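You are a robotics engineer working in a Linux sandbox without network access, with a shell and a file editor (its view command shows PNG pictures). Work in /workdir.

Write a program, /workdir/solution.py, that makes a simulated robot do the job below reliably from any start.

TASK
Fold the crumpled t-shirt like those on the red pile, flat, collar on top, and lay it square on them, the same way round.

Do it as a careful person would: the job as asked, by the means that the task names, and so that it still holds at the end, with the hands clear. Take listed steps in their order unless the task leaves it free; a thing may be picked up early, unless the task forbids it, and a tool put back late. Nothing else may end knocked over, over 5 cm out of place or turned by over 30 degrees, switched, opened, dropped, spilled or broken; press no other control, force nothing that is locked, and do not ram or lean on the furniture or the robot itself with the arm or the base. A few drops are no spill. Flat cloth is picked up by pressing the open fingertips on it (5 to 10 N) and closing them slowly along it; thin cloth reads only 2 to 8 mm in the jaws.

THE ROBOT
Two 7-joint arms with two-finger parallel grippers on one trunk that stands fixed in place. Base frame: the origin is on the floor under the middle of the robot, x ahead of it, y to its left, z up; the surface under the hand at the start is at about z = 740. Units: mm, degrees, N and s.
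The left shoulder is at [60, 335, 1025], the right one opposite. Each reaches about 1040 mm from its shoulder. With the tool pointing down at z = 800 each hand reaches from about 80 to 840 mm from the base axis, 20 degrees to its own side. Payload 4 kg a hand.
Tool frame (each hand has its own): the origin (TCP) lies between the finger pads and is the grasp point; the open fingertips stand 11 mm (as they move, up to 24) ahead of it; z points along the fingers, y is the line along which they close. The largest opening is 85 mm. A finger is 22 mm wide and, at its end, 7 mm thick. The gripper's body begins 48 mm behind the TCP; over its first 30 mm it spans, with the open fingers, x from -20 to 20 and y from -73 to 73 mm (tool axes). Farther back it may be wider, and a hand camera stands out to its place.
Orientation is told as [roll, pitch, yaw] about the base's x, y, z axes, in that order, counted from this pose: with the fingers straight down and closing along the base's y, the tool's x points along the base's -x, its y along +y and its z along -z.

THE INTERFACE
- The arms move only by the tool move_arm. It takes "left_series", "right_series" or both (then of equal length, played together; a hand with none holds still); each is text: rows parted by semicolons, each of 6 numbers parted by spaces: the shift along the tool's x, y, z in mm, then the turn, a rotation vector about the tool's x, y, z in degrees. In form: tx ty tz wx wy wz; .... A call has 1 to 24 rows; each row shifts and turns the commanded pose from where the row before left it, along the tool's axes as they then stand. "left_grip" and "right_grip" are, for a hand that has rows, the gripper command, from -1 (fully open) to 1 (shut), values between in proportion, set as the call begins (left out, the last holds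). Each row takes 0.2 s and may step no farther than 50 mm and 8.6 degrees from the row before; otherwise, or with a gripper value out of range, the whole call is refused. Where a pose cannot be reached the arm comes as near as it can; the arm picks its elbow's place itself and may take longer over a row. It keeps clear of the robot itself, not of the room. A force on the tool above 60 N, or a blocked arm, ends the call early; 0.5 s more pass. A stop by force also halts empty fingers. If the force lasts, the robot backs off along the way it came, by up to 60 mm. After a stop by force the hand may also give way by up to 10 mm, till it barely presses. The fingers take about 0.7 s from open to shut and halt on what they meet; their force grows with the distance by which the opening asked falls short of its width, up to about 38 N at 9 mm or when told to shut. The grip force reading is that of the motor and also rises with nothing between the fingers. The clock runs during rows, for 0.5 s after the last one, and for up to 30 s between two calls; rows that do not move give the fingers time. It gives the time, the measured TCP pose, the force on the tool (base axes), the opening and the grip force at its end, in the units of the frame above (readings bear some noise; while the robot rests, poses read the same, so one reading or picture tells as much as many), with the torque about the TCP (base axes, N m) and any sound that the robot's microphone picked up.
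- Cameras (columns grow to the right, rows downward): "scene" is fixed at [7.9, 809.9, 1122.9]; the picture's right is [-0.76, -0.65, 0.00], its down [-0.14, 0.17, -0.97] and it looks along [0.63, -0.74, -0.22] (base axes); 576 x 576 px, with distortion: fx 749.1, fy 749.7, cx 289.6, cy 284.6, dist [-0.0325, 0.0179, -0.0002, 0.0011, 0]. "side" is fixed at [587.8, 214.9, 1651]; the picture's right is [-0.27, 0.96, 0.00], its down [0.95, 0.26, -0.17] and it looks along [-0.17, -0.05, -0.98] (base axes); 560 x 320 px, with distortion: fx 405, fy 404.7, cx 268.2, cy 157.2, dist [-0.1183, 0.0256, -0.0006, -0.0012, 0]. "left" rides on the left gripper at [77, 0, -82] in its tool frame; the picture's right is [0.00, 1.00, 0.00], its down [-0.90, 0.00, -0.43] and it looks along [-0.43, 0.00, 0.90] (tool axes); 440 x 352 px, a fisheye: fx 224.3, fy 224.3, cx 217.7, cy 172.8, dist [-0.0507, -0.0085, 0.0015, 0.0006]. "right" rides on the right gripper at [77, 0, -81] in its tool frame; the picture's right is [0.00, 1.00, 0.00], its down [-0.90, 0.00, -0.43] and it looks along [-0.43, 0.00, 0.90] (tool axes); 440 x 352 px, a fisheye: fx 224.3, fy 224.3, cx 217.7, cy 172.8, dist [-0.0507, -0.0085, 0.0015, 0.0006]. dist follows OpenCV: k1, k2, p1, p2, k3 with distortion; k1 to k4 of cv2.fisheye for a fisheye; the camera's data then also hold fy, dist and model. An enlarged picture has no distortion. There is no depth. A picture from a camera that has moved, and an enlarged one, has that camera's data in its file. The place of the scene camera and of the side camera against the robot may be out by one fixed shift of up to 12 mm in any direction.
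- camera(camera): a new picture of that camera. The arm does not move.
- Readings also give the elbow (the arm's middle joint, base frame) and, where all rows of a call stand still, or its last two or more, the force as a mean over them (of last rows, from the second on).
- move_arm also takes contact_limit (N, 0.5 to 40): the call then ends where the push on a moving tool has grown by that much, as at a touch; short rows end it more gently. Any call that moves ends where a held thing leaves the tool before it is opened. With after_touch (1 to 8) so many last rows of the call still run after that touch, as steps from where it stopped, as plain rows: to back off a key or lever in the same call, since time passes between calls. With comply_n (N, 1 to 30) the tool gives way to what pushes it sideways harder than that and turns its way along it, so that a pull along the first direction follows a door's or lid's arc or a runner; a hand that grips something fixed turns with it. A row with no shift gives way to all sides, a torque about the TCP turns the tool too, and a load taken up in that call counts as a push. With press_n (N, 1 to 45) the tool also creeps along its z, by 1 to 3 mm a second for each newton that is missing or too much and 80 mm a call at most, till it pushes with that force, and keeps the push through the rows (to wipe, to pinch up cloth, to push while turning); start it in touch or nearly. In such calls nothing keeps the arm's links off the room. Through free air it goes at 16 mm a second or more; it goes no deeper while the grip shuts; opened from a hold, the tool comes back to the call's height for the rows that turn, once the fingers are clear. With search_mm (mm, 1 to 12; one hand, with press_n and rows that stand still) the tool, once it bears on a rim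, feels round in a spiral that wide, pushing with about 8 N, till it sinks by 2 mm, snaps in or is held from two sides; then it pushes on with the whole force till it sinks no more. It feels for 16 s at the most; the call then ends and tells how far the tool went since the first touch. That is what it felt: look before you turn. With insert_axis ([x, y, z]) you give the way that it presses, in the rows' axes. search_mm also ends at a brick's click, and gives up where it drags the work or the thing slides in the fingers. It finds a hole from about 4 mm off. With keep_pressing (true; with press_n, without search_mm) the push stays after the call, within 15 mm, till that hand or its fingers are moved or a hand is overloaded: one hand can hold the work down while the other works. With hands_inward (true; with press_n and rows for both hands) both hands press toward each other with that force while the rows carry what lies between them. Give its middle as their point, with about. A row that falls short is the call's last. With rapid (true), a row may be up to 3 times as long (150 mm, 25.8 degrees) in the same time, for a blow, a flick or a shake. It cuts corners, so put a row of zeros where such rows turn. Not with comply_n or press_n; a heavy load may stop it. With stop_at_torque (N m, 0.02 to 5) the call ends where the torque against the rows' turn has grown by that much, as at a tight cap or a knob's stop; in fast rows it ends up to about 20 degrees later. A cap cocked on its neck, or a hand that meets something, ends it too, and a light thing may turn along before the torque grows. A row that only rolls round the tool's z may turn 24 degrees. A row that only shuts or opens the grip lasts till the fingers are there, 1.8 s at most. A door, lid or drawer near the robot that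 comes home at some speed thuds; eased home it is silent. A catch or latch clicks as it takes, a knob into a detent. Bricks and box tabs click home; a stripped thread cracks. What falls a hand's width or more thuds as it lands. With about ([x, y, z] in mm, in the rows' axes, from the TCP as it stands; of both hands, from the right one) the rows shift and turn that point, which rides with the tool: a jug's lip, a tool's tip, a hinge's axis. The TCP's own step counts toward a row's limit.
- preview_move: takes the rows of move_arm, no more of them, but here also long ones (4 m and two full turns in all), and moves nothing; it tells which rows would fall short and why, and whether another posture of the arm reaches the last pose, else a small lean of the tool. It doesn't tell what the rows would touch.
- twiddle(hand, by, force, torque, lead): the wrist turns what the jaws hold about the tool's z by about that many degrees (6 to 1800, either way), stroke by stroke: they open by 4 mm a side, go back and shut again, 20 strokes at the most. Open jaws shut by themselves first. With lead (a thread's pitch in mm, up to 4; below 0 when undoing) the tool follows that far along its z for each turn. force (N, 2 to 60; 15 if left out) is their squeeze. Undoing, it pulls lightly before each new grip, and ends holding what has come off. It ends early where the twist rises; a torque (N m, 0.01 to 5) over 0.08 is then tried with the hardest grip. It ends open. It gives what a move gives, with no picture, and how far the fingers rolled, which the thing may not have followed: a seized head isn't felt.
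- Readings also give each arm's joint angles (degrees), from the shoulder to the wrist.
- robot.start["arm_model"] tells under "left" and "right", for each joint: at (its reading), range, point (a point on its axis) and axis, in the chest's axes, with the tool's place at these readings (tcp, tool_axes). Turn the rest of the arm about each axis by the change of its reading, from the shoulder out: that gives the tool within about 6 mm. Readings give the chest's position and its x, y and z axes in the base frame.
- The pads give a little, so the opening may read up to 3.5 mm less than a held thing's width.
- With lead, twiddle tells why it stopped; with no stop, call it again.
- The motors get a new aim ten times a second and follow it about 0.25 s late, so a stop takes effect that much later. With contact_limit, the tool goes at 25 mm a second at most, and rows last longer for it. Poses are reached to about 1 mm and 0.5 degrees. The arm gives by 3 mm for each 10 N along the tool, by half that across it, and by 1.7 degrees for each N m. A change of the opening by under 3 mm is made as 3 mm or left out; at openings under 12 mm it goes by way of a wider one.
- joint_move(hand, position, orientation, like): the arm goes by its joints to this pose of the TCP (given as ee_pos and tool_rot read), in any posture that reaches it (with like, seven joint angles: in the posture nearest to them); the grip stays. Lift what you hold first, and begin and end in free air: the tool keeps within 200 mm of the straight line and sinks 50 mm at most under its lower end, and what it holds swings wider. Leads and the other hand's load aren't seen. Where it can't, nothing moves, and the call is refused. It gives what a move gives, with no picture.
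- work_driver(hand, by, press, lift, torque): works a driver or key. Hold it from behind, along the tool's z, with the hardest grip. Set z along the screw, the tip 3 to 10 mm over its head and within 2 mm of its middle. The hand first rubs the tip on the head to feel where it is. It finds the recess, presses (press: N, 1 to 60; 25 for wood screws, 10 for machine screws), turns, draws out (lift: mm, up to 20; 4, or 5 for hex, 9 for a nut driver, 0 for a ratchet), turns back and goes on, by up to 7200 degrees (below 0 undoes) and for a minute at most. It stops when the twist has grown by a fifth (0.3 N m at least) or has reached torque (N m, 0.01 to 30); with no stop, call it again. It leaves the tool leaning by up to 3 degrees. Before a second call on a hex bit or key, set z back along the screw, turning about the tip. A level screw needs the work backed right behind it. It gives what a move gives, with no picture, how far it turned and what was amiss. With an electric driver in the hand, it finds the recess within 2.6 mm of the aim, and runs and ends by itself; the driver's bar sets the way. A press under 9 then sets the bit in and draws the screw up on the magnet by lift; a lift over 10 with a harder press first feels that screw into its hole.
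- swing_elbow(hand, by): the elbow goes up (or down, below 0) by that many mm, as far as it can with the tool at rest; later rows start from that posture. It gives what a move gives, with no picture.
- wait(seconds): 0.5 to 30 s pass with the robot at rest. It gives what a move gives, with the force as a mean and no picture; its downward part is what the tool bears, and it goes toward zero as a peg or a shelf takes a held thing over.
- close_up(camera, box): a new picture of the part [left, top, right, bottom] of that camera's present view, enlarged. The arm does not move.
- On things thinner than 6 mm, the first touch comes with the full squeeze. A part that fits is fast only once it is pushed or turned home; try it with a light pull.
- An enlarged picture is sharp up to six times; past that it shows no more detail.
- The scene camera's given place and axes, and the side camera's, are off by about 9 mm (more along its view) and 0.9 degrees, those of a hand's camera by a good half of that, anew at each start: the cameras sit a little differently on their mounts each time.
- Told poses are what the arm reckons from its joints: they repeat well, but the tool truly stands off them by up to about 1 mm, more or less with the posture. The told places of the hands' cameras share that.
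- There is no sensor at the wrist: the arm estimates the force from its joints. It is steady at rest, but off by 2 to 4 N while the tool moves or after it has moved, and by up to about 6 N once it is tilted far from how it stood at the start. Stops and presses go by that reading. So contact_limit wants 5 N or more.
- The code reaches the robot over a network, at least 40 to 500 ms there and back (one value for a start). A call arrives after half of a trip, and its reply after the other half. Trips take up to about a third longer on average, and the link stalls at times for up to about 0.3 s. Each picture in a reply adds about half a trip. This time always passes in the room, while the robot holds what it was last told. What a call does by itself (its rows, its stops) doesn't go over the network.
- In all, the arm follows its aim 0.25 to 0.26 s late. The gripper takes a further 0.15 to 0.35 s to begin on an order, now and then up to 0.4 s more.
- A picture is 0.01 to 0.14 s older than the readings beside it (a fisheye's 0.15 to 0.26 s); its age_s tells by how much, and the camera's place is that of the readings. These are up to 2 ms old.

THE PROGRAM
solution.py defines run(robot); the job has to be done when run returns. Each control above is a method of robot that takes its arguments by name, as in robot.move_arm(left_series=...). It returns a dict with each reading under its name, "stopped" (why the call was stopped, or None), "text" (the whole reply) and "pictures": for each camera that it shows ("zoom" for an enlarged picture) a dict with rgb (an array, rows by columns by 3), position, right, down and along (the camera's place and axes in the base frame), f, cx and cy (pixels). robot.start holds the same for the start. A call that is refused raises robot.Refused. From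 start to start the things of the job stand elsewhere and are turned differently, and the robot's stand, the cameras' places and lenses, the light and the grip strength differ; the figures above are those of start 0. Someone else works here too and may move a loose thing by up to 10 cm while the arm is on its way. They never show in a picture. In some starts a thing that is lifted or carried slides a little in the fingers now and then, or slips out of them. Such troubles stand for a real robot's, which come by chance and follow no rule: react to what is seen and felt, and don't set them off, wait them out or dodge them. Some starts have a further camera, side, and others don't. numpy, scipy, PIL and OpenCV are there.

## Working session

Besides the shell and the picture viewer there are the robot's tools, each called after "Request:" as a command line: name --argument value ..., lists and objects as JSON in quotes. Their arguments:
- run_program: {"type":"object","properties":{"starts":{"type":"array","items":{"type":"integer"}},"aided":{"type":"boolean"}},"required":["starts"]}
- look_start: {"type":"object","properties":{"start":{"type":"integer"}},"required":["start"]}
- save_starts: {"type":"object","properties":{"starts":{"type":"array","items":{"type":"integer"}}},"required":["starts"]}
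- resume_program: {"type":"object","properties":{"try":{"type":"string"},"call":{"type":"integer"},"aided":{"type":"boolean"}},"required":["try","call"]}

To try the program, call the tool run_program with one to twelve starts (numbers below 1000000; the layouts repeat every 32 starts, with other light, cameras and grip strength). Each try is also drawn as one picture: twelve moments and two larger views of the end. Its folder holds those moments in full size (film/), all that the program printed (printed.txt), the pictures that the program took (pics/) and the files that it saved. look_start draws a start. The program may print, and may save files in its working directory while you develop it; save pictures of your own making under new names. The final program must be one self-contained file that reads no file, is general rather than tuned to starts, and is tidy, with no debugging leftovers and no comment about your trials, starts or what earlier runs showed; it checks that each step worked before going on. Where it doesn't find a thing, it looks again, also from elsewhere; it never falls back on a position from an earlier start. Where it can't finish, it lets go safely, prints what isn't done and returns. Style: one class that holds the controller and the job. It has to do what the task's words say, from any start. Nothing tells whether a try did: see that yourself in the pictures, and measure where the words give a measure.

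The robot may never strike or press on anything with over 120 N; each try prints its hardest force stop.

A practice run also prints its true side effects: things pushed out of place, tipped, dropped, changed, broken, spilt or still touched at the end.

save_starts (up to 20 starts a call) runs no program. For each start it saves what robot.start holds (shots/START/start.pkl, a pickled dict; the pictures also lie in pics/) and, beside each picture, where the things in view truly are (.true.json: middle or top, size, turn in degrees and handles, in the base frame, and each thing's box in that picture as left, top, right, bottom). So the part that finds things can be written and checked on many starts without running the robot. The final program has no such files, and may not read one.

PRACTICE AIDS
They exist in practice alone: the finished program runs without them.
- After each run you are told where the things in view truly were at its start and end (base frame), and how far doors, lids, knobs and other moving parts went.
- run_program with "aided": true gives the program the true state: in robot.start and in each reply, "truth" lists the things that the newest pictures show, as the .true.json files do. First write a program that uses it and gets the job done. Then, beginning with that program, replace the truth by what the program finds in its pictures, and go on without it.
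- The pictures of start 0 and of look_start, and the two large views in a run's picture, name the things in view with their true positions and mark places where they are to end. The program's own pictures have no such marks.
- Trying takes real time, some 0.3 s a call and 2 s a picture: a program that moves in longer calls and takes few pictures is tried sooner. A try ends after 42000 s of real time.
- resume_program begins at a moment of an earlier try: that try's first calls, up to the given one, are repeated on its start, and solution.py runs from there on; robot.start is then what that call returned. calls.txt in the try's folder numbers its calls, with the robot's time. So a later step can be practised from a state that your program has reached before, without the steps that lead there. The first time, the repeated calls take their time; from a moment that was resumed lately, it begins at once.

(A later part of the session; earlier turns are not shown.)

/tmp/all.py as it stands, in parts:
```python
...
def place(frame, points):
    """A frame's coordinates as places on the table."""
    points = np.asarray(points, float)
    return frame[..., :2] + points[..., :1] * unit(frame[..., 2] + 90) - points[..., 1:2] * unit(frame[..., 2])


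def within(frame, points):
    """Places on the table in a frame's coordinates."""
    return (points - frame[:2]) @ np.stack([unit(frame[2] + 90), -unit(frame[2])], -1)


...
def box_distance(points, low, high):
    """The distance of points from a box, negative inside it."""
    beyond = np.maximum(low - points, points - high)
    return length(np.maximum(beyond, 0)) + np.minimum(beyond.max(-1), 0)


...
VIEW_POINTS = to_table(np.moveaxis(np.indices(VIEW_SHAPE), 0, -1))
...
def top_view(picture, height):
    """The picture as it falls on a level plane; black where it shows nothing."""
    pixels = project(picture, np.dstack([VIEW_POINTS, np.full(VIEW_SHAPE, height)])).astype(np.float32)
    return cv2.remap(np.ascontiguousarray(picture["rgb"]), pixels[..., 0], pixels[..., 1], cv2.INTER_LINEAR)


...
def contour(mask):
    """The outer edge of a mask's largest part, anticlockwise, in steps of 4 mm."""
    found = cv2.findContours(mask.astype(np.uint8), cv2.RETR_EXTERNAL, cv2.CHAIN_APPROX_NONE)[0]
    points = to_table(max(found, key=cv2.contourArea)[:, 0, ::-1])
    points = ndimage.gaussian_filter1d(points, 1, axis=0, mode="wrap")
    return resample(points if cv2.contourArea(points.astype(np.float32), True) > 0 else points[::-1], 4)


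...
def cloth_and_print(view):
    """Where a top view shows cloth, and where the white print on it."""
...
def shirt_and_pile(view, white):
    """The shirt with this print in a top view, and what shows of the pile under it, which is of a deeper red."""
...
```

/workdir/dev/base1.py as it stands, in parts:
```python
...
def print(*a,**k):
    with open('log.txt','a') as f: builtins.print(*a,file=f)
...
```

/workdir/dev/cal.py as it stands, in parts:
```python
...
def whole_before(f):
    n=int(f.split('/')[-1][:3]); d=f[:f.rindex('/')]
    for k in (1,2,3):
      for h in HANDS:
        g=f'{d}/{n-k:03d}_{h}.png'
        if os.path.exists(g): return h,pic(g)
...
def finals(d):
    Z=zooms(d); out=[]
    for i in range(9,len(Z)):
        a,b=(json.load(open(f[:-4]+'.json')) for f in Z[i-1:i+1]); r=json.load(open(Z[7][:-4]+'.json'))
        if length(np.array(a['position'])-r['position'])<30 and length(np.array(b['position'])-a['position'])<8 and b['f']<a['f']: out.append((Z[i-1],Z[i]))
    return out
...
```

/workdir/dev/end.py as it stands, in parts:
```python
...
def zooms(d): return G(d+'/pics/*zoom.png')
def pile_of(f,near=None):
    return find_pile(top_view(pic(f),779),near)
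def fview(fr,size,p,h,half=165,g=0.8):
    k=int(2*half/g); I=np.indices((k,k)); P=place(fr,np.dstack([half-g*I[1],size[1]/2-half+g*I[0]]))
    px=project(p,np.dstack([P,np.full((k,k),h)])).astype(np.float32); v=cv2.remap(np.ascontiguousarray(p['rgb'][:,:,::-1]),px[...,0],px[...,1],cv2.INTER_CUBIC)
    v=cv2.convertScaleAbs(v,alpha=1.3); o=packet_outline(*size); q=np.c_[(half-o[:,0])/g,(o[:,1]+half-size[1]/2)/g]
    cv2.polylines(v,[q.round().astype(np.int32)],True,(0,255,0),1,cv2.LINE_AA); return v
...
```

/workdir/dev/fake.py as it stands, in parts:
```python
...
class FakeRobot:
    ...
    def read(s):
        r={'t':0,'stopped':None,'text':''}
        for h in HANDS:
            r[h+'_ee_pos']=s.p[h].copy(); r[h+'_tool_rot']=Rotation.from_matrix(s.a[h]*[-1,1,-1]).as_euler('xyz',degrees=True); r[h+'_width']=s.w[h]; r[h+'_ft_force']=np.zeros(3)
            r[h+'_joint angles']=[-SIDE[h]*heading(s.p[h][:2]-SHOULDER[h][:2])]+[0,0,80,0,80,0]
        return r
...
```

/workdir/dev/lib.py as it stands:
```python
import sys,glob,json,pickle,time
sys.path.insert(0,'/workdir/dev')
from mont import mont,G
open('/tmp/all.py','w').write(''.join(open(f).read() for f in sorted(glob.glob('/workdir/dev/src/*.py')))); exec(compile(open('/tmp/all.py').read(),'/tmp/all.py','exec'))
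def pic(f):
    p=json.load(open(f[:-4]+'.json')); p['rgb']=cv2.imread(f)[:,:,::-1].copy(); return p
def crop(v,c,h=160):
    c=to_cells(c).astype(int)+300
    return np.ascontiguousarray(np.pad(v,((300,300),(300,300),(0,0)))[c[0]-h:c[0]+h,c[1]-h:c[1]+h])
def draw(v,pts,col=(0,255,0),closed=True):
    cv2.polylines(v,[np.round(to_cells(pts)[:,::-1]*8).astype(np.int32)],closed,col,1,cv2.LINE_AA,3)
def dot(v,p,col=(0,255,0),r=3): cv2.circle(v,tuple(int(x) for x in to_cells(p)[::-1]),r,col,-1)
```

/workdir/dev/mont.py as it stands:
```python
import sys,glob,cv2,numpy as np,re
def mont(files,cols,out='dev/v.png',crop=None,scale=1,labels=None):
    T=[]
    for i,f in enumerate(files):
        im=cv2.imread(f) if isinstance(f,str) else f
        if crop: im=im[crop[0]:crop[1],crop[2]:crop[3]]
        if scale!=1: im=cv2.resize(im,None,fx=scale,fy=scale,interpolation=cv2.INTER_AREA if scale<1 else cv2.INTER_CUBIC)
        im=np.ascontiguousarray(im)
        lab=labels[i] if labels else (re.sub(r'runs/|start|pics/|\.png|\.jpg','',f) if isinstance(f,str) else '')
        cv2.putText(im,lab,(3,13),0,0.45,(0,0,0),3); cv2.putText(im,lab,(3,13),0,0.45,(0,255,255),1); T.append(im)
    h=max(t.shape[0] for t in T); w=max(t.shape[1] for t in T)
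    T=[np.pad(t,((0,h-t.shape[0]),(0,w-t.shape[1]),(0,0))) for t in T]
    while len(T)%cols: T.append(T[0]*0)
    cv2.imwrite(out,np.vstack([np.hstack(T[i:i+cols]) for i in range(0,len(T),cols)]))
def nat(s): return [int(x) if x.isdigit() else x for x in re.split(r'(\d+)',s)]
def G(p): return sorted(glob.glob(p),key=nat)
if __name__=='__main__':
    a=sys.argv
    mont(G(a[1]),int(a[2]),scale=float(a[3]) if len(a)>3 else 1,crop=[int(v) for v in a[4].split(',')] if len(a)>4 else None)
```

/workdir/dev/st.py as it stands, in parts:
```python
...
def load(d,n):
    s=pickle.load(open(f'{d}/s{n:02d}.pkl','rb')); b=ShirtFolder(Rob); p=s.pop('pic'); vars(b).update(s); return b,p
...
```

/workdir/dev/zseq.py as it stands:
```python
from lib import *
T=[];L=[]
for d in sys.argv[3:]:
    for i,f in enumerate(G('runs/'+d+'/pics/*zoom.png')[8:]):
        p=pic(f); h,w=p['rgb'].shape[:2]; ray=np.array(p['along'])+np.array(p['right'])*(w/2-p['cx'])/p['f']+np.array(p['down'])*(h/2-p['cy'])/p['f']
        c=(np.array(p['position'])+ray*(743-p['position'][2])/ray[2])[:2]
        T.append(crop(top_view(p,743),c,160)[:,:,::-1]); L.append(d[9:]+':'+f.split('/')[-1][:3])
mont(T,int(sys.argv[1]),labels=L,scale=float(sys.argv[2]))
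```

View /workdir/dev/v.png

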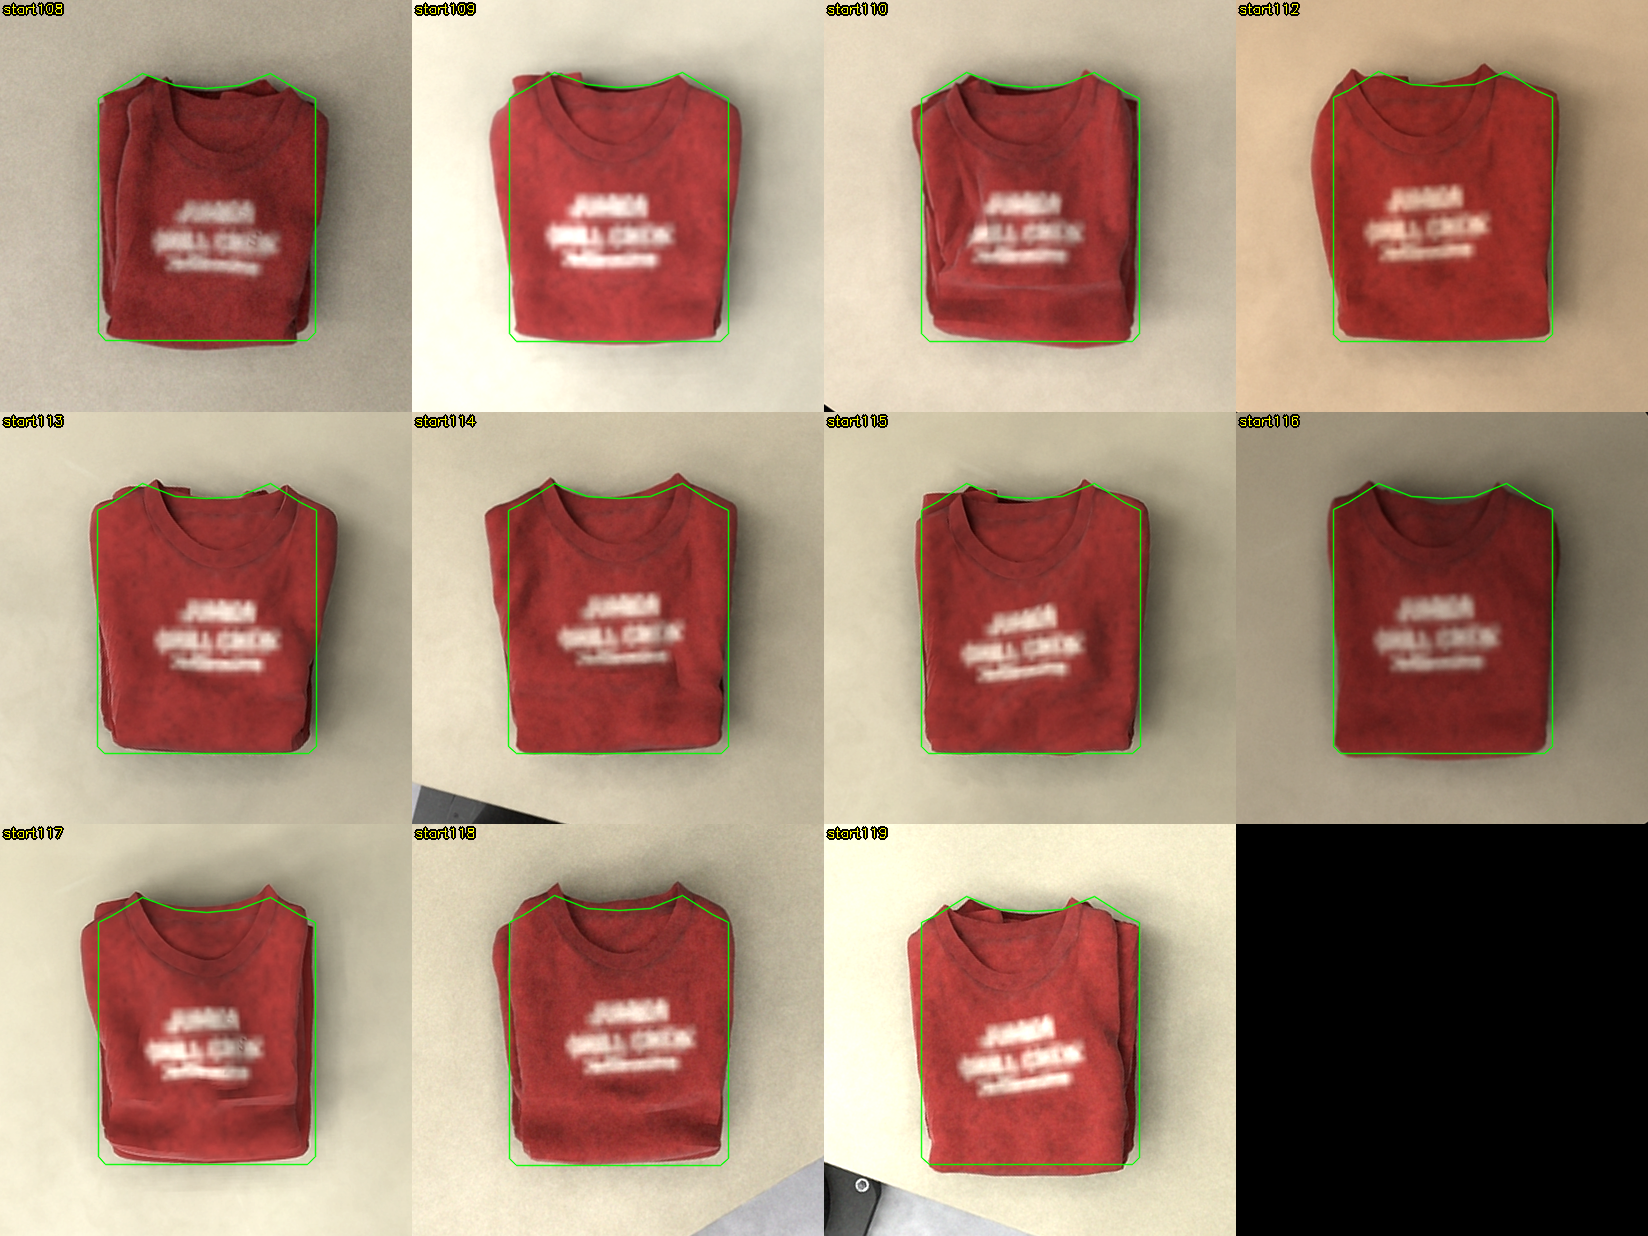

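View /workdir/dev/v1.png

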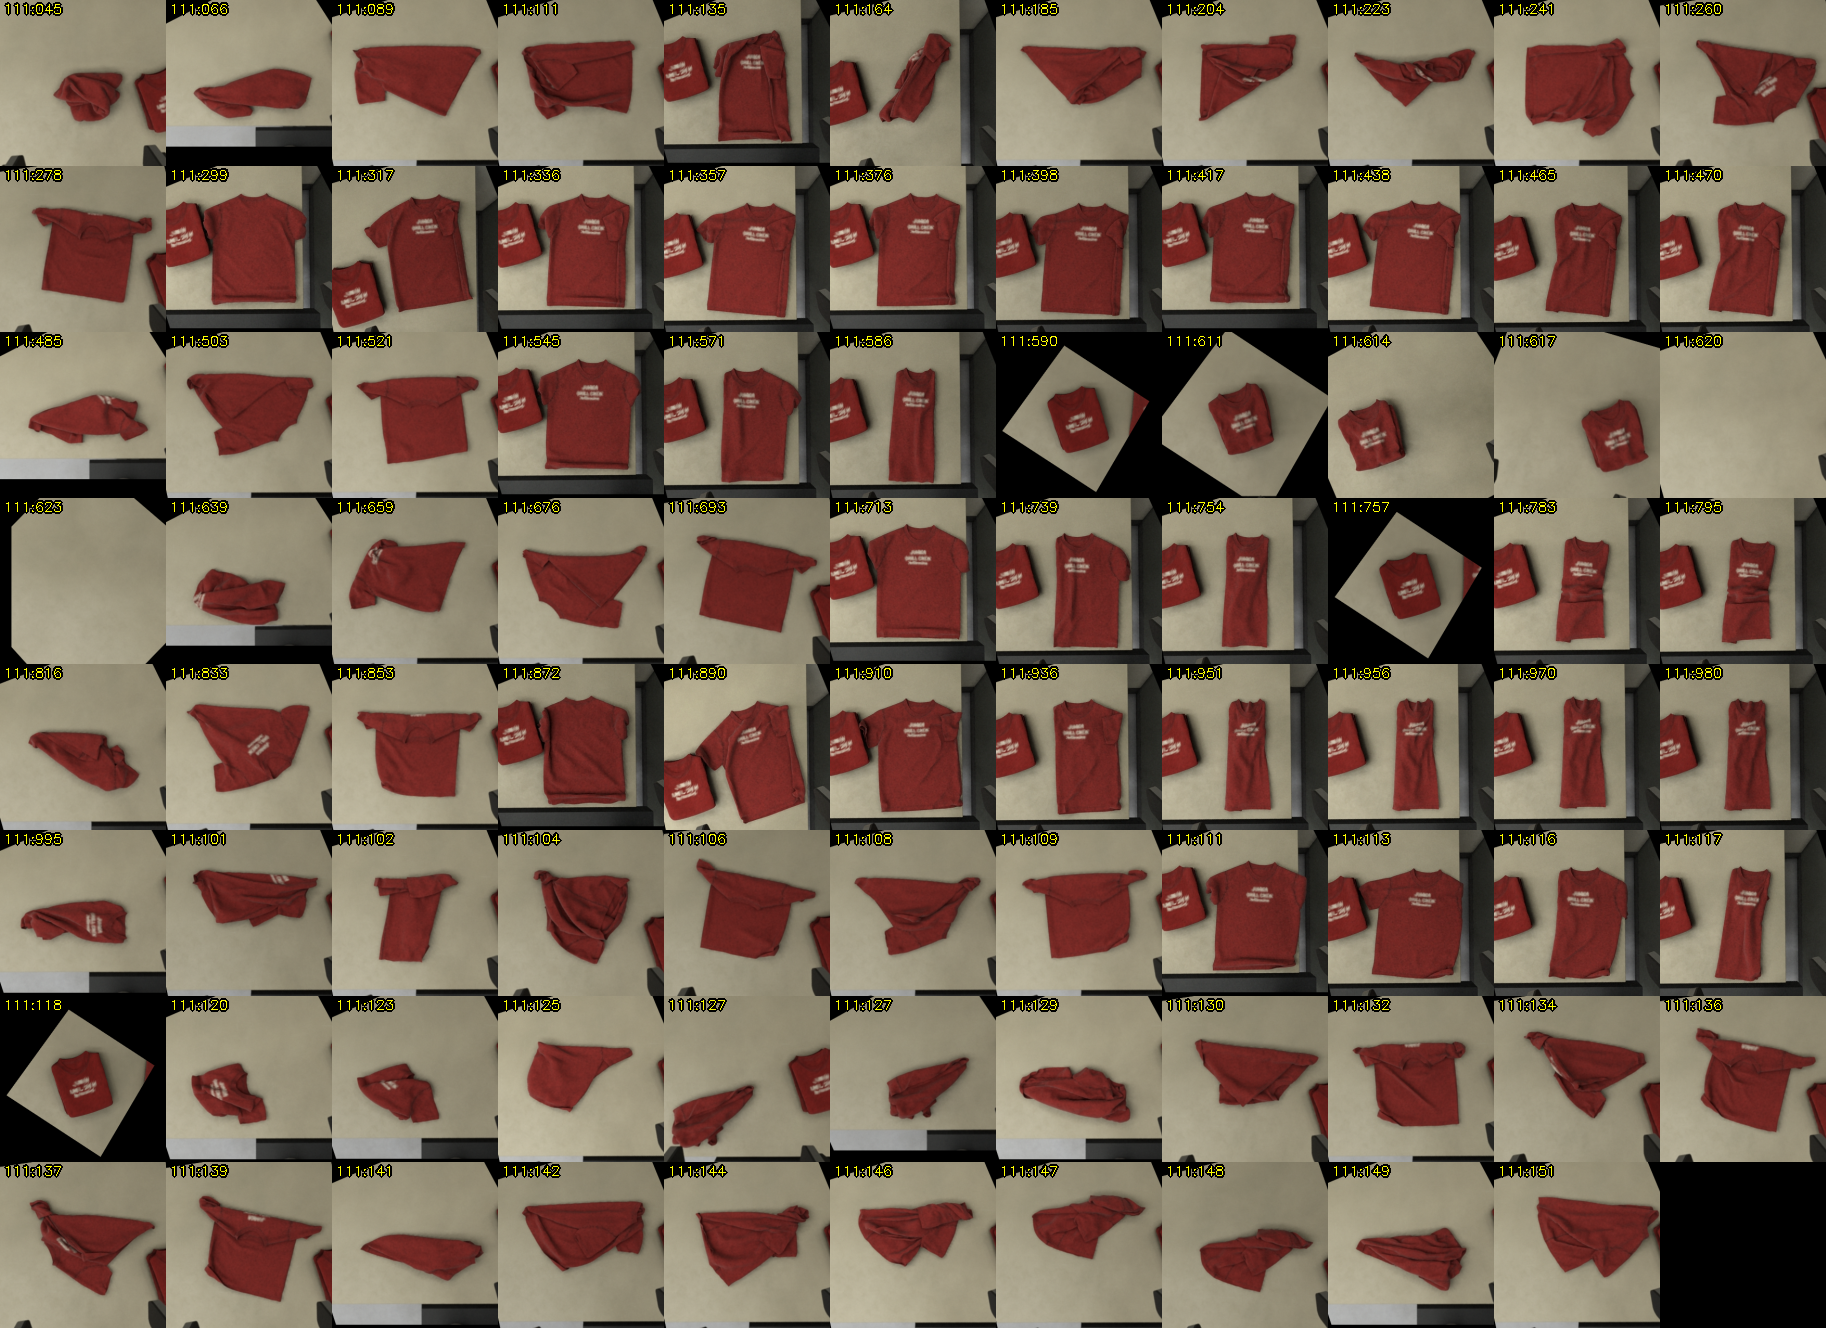

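```bash
cd /workdir; sed -i "s/f.split('\/')\[-1\]\[:3\]/f.split('\/')[-1].split('_')[0]/" dev/zseq.py dev/cal.py; python3 dev/zseq.py 11 0.52 032_start110; cp dev/v.png dev/v1.png; python3 dev/zseq.py 11 0.52 032_start119; ls -la --time-style=full-iso runs/ | tail -13 | cut -c30-; for d in runs/032_*; do stat -c '%n %z' $d/printed.txt; done
```

```text
96 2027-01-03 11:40:05.222009339 +0000 031_start99
96 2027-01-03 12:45:40.497832610 +0000 032_start108
96 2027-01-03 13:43:16.617677399 +0000 032_start109
96 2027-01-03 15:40:26.645361689 +0000 032_start110
96 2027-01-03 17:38:34.389043386 +0000 032_start111
96 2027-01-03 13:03:43.809783960 +0000 032_start112
96 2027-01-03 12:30:41.097873001 +0000 032_start113
96 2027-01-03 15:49:31.085337239 +0000 032_start114
96 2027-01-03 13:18:50.781743228 +0000 032_start115
96 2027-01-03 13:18:07.741745161 +0000 032_start116
96 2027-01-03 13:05:48.549778358 +0000 032_start117
96 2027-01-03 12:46:24.121830651 +0000 032_start118
96 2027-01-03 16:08:11.801286908 +0000 032_start119
runs/032_start108/printed.txt 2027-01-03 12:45:21.001833485 +0000
runs/032_start109/printed.txt 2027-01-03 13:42:30.641679464 +0000
runs/032_start110/printed.txt 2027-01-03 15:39:01.277365522 +0000
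runs/032_start111/printed.txt 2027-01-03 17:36:22.773049297 +0000
runs/032_start112/printed.txt 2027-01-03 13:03:14.241785287 +0000
runs/032_start113/printed.txt 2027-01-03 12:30:21.853873865 +0000
runs/032_start114/printed.txt 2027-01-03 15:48:02.937341197 +0000
runs/032_start115/printed.txt 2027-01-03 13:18:17.137744739 +0000
runs/032_start116/printed.txt 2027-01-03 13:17:30.321746842 +0000
runs/032_start117/printed.txt 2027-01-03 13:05:19.165779677 +0000
runs/032_start118/printed.txt 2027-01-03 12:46:05.149831503 +0000
runs/032_start119/printed.txt 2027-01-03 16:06:43.145290890 +0000
```

View /workdir/dev/v1.png

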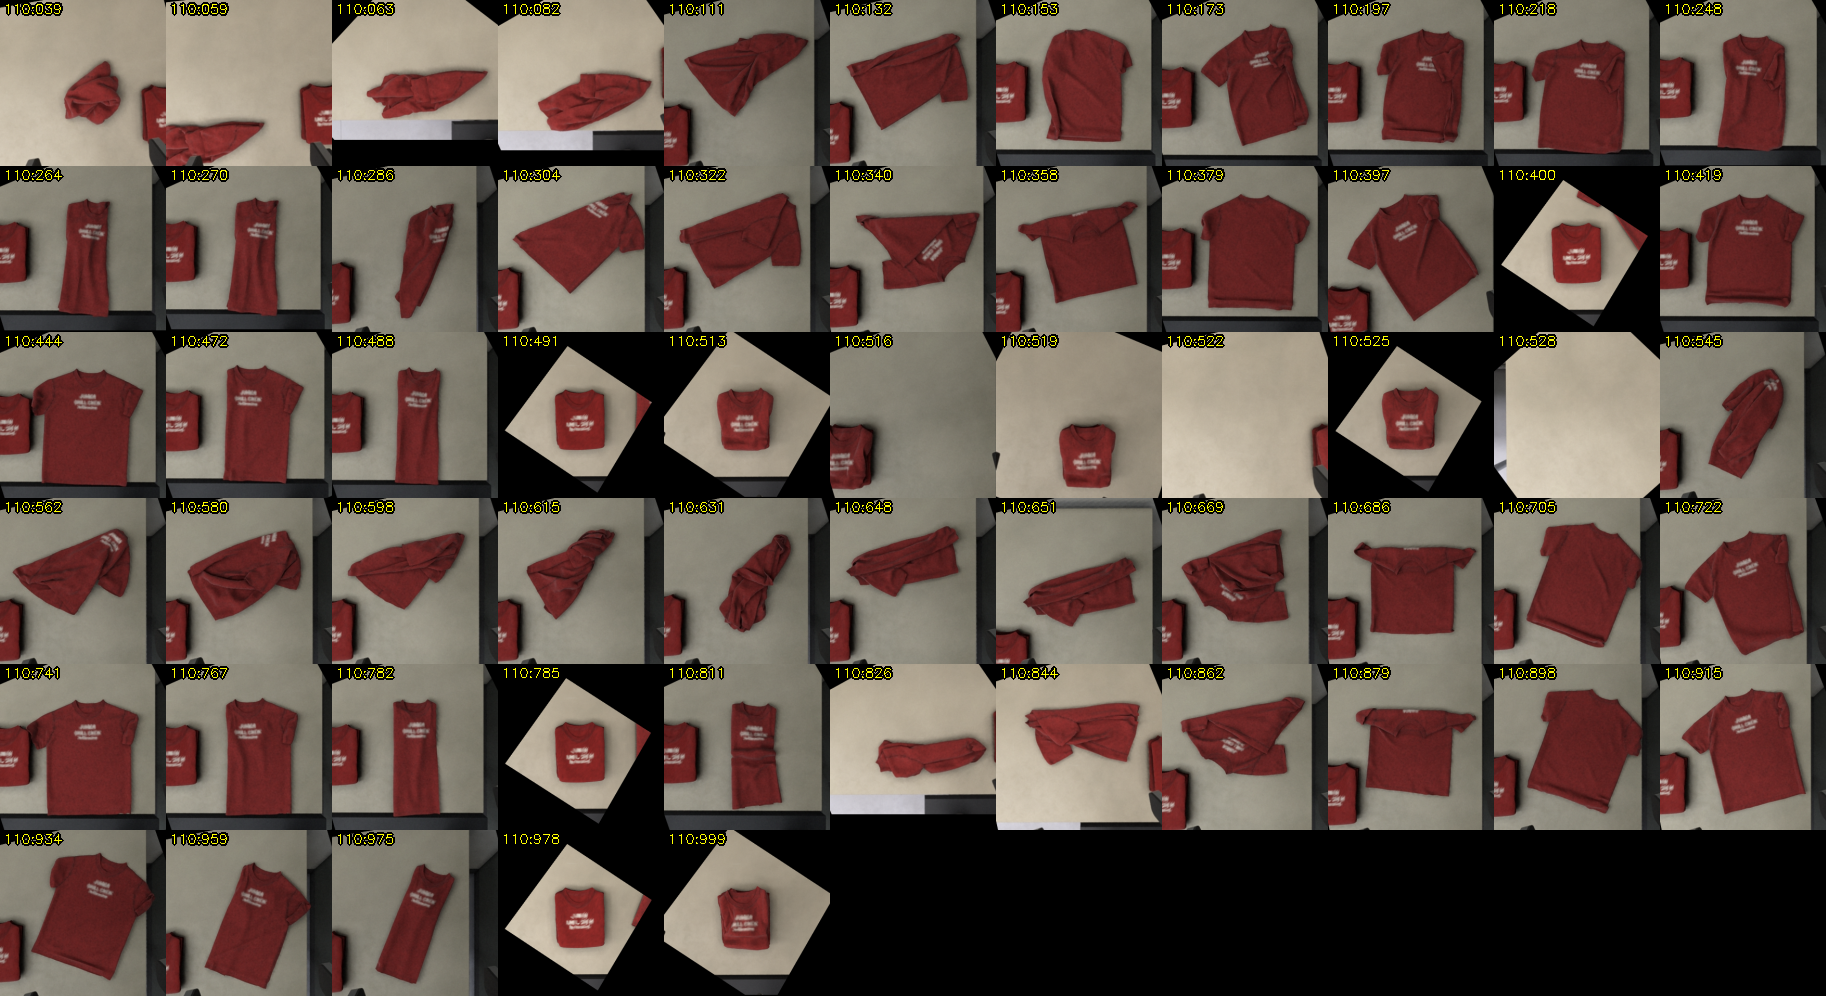

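View /workdir/dev/v.png

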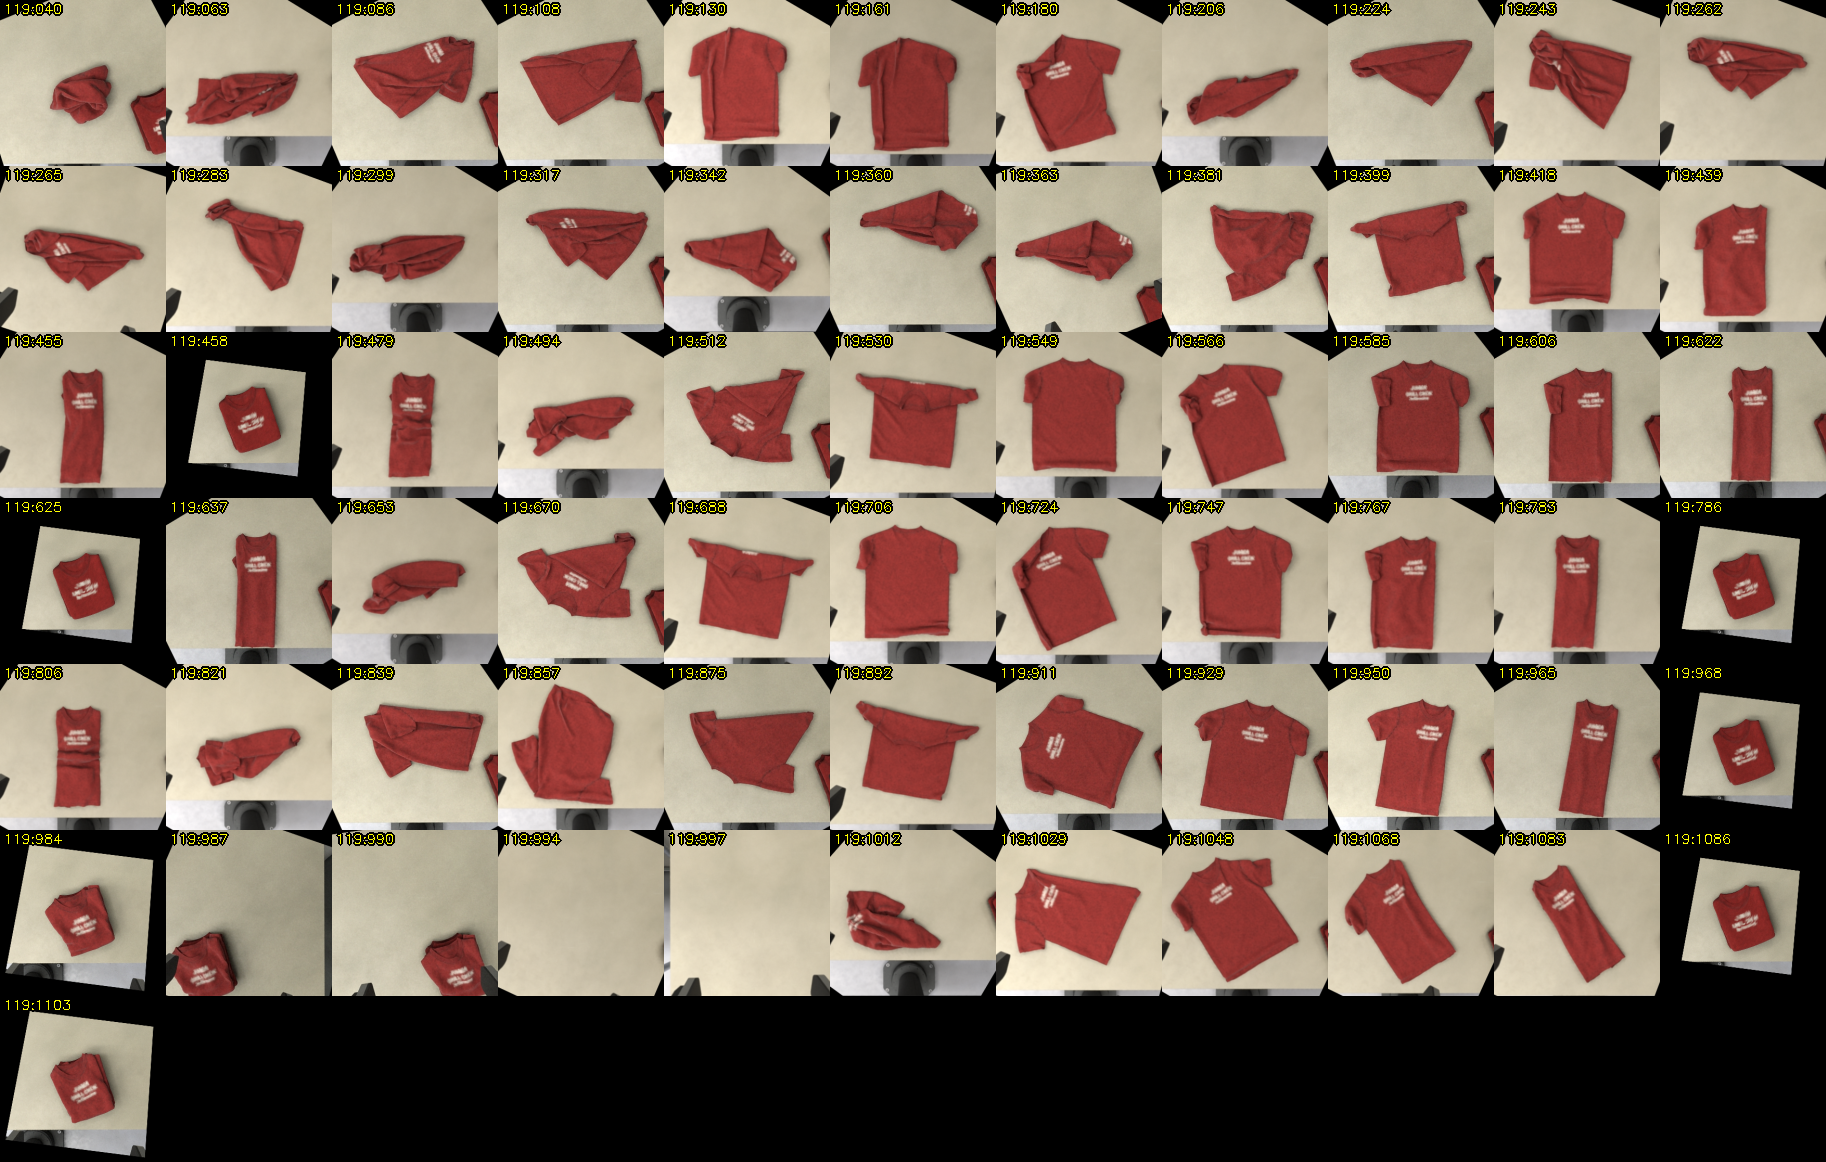

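```bash
cd /workdir; cmp solution.py dev/solution032.py && echo same; sed -n 565,590p runs/032_start119/calls.txt | tr '\n' ';'; python3 dev/cal.py 'runs/032_start11[4-9]'
```

```text
same
565 1738.0 s joint_move;566 1745.4 s joint_move;567 1746.9 s move_arm;568 1747.3 s preview_move;569 1748.8 s move_arm;570 1750.3 s move_arm;571 1751.6 s move_arm;572 1755.3 s move_arm;573 1758.6 s move_arm;574 1758.9 s camera;575 1759.5 s close_up;576 1764.2 s move_arm;577 1769.7 s joint_move;578 1772.1 s move_arm;579 1772.5 s preview_move;580 1773.6 s move_arm;581 1776.6 s move_arm;582 1782.4 s move_arm;583 1788.3 s move_arm;584 1791.3 s move_arm;585 1794.9 s move_arm;586 1797.2 s move_arm;587 1798.5 s move_arm;588 1801.2 s move_arm;589 1801.5 s camera;590 1802.1 s close_up;032_start114 pile [528. -47.  15.] top 775.0 misfit 0.3 baseline [155. 218.]
      259 print shift [-15.  -7.] {'is off': 0.92, 'ks out': 1.36, 'smooth': 1.06, 'middle': 0.99}
      406 print shift [-2. -2.] {'ks out': 1.02}
      552 print shift [ 3. -4.] {'is off': 1.43, 'ks out': 1.25, 'square': 1.3, 're off': 1.39}
      860 print shift [-6. -7.] {'is off': 0.87, 'ks out': 1.09, 'smooth': 1.18}
      079 print shift [-2. -5.] {}
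032_start115 pile [ 602. -269.   24.] top 776.0 misfit 0.5 baseline [128. 249.]
      385 print shift [6. 7.] {}
032_start116 pile [ 827. -308.  -28.] top 775.0 misfit 0.7 baseline [207. 313.]
      394 print shift [3. 0.] {}
032_start117 pile [648.  91. -24.] top 774.0 misfit 0.8 baseline [170. 235.]
      343 print shift [ 3. -3.] {'ks out': 0.87, 'smooth': 0.95}
032_start118 pile [ 558. -426.  -31.] top 773.0 misfit 0.6 baseline [136. 283.]
      254 print shift [-9. -9.] {'smooth': 0.93}
032_start119 pile [ 598. -356.   20.] top 778.0 misfit 0.6 baseline [163. 313.]
      984 print shift [8. 7.] {'is off': 1.03, 'ks out': 2.11, 're off': 1.33}
      103 print shift [7. 6.] {}
```

```bash
cd /workdir; cat > dev/t.py <<'EOF'
from lib import *
for i,f in enumerate(G('runs/030_*/final*.pkl')):
    s=pickle.load(open(f,'rb')); t=s['truth']
    if i==0: print(t)
    view=top_view(s['shots'][0],797); white=cloth_and_print(view)[1]&(box_distance(within(s['pile'],VIEW_POINTS),np.array([-95,0]),np.array([95,225]))<0)
    e=contour(shirt_and_pile(view,white)[0]); o=within(s['pile'],e)
    print(f[9:],np.ptp(o,axis=0).round(),'bbox mid',((e.min(0)+e.max(0))/2).round(),'truth',t.get('centre'),t.get('size'),within(s['pile'],np.array(t['corners'])[:,:2]).round().tolist())
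EOF
python3 dev/t.py; ls shots | head -3; cat shots/$(ls shots | head -1)/pics/*right.true.json | head -80 | tr -d ' \n' | cut -c1-1500
```

```text
{'name': 'red kids t-shirt', 'centre': [434.0, -33.0, 795.0], 'corners': [[337.0, 40.0, 808.0], [349.0, -121.0, 792.0], [540.0, -124.0, 805.0], [516.0, 75.0, 785.0]], 'top_z': 819.0, 'own_corners': [[534.0, 33.0, 788.0], [525.0, -62.0, 796.0], [498.0, -8.0, 787.0], [486.0, -72.0, 808.0]], 'lies_open': 0.27, 'neck': [542.0, -27.0, 783.0]}
start35/final1.pkl [197. 226.] bbox mid [438. -27.] truth [434.0, -33.0, 795.0] None [[76.0, 198.0], [-85.0, 198.0], [-103.0, 8.0], [97.0, 17.0]]
start46/final1.pkl [188. 217.] bbox mid [409. 120.] truth [399.0, 114.0, 796.0] None [[75.0, 201.0], [-74.0, 198.0], [-75.0, 11.0], [102.0, 10.0]]
start48/final1.pkl [208. 220.] bbox mid [ 594. -442.] truth [589.0, -453.0, 799.0] None [[74.0, 204.0], [-67.0, 209.0], [-110.0, 39.0], [103.0, 20.0]]
start48/final2.pkl [203. 216.] bbox mid [ 599. -450.] truth [589.0, -459.0, 797.0] None [[73.0, 209.0], [-83.0, 210.0], [-97.0, 21.0], [101.0, 34.0]]
start49/final1.pkl [194. 223.] bbox mid [ 656. -273.] truth [647.0, -280.0, 795.0] None [[75.0, 212.0], [-86.0, 213.0], [-90.0, 9.0], [94.0, 20.0]]
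start49/final2.pkl [197. 224.] bbox mid [ 657. -271.] truth [650.0, -277.0, 796.0] None [[83.0, 203.0], [-87.0, 208.0], [-94.0, 7.0], [98.0, 14.0]]
start50/final1.pkl [185. 215.] bbox mid [423. -73.] truth [420.0, -82.0, 797.0] None [[70.0, 198.0], [-75.0, 202.0], [-108.0, 15.0], [86.0, 15.0]]
start50/final2.pkl [191. 214.] bbox mid [426. -69.] truth [422.0, -74.0, 795.0] None [[71.0, 203.0], [-76.0, 210.0], [-99.0, 16.0], [99.0, 17.0]]
start54/final1.pkl [198. 225.] bbox mid [ 468. -362.] truth [465.0, -354.0, 795.0] None [[-86.0, 206.0], [-84.0, 11.0], [111.0, 37.0], [79.0, 212.0]]
start56/final1.pkl [189. 219.] bbox mid [ 745. -233.] truth [734.0, -234.0, 798.0] None [[75.0, 210.0], [-83.0, 192.0], [-98.0, 24.0], [82.0, 34.0]]
start56/final2.pkl [186. 214.] bbox mid [ 748. -235.] truth [739.0, -235.0, 796.0] None [[-82.0, 205.0], [-97.0, 17.0], [88.0, 11.0], [88.0, 205.0]]
start57/final1.pkl [185. 221.] bbox mid [458. -45.] truth [451.0, -51.0, 794.0] None [[80.0, 201.0], [-77.0, 210.0], [-89.0, 8.0], [90.0, -3.0]]
start57/final2.pkl [188. 214.] bbox mid [451. -53.] truth [443.0, -58.0, 797.0] None [[74.0, 209.0], [-78.0, 204.0], [-94.0, 26.0], [75.0, 14.0]]
start58/final1.pkl [181. 221.] bbox mid [493. 185.] truth [486.0, 204.0, 803.0] None [[-66.0, 205.0], [-76.0, 15.0], [83.0, 5.0], [78.0, 196.0]]
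start61/final1.pkl [207. 222.] bbox mid [ 699. -337.] truth [693.0, -329.0, 797.0] None [[-82.0, 205.0], [-87.0, 17.0], [82.0, 7.0], [74.0, 204.0]]
start61/final2.pkl [185. 219.] bbox mid [ 694. -335.] truth [686.0, -329.0, 797.0] None [[-64.0, 215.0], [-88.0, 24.0], [88.0, 26.0], [74.0, 216.0]]
start91/final1.pkl [181. 217.] bbox mid [530. -62.] truth [523.0, -66.0, 795.0] None [[74.0, 206.0], [-81.0, 200.0], [-73.0, 11.0], [86.0, 14.0]]
start91/final2.pkl [186. 217.] bbox mid [529. -65.] truth [517.0, -72.0, 796.0] None [[75.0, 208.0], [-73.0, 206.0], [-99.0, 30.0], [77.0, 18.0]]
0
1
10
{"time_s":0.0,"things":[{"name":"redkidst-shirt","centre":[618.0,325.0,766.0],"corners":[[501.0,325.0,745.0],[582.0,231.0,771.0],[740.0,269.0,747.0],[616.0,440.0,748.0]],"top_z":813.0,"own_corners":[[637.0,324.0,741.0],[586.0,369.0,741.0],[555.0,396.0,745.0],[703.0,276.0,741.0]],"lies_open":0.24,"neck":[582.0,435.0,741.0],"box":[293,183,380,267]},{"name":"foldedkidst-shirt","centre":[595.0,-15.0,771.0],"size":[189.0,229.0,21.0],"yaw":-96.0,"tilt":0,"foot_top_z":[761.0,782.0],"box":[144,178,237,268]},{"name":"foldedkidst-shirt","centre":[605.0,-18.0,750.0],"size":[189.0,229.0,21.0],"yaw":-98.0,"tilt":0,"foot_top_z":[738.0,762.0],"box":[152,175,241,250]}]}
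```

```bash
cd /workdir; cat > dev/rej.py <<'EOF'
from cal import *
T=[];L=[];W=[]
for d in G(sys.argv[1]):
    F=finals(d); ok='Not done' not in open(d+'/printed.txt').read(); f0=pile_of(zooms(d)[7]); mid=lambda f:place(f[0],(0,f[1][1]/2))
    for i,(a,b) in enumerate(F):
        fr,size=pile_of(a,mid(f0))[:2]; p=pic(b); view=top_view(p,797)
        white=cloth_and_print(view)[1]&(box_distance(within(fr,VIEW_POINTS),np.array([-95,0]),np.array([95,225]))<0)
        o=within(fr,VIEW_POINTS[shirt_and_pile(view,white)[0]]); W.append([np.ptp(o[(o[:,1]>y)&(o[:,1]<y+20),0]) for y in(30,70,110,150,180)]+[o[:,1].min(),o[:,1].max()-size[1]])
        if i<len(F)-ok: T.append(fview(fr,size,p,797)); L.append(d[9:]+':'+b.split('/')[-1][:4])
print(np.mean(W,0),np.std(W,0),len(W)); mont(T,5,labels=L,scale=0.85)
EOF
python3 dev/rej.py 'runs/03[12]_*'
```

```text
[190.7 187.5 178.1 168.7 164.6  -0.8   2.2] [9.1 8.3 7.  5.1 4.3 6.3 5. ] 39
```

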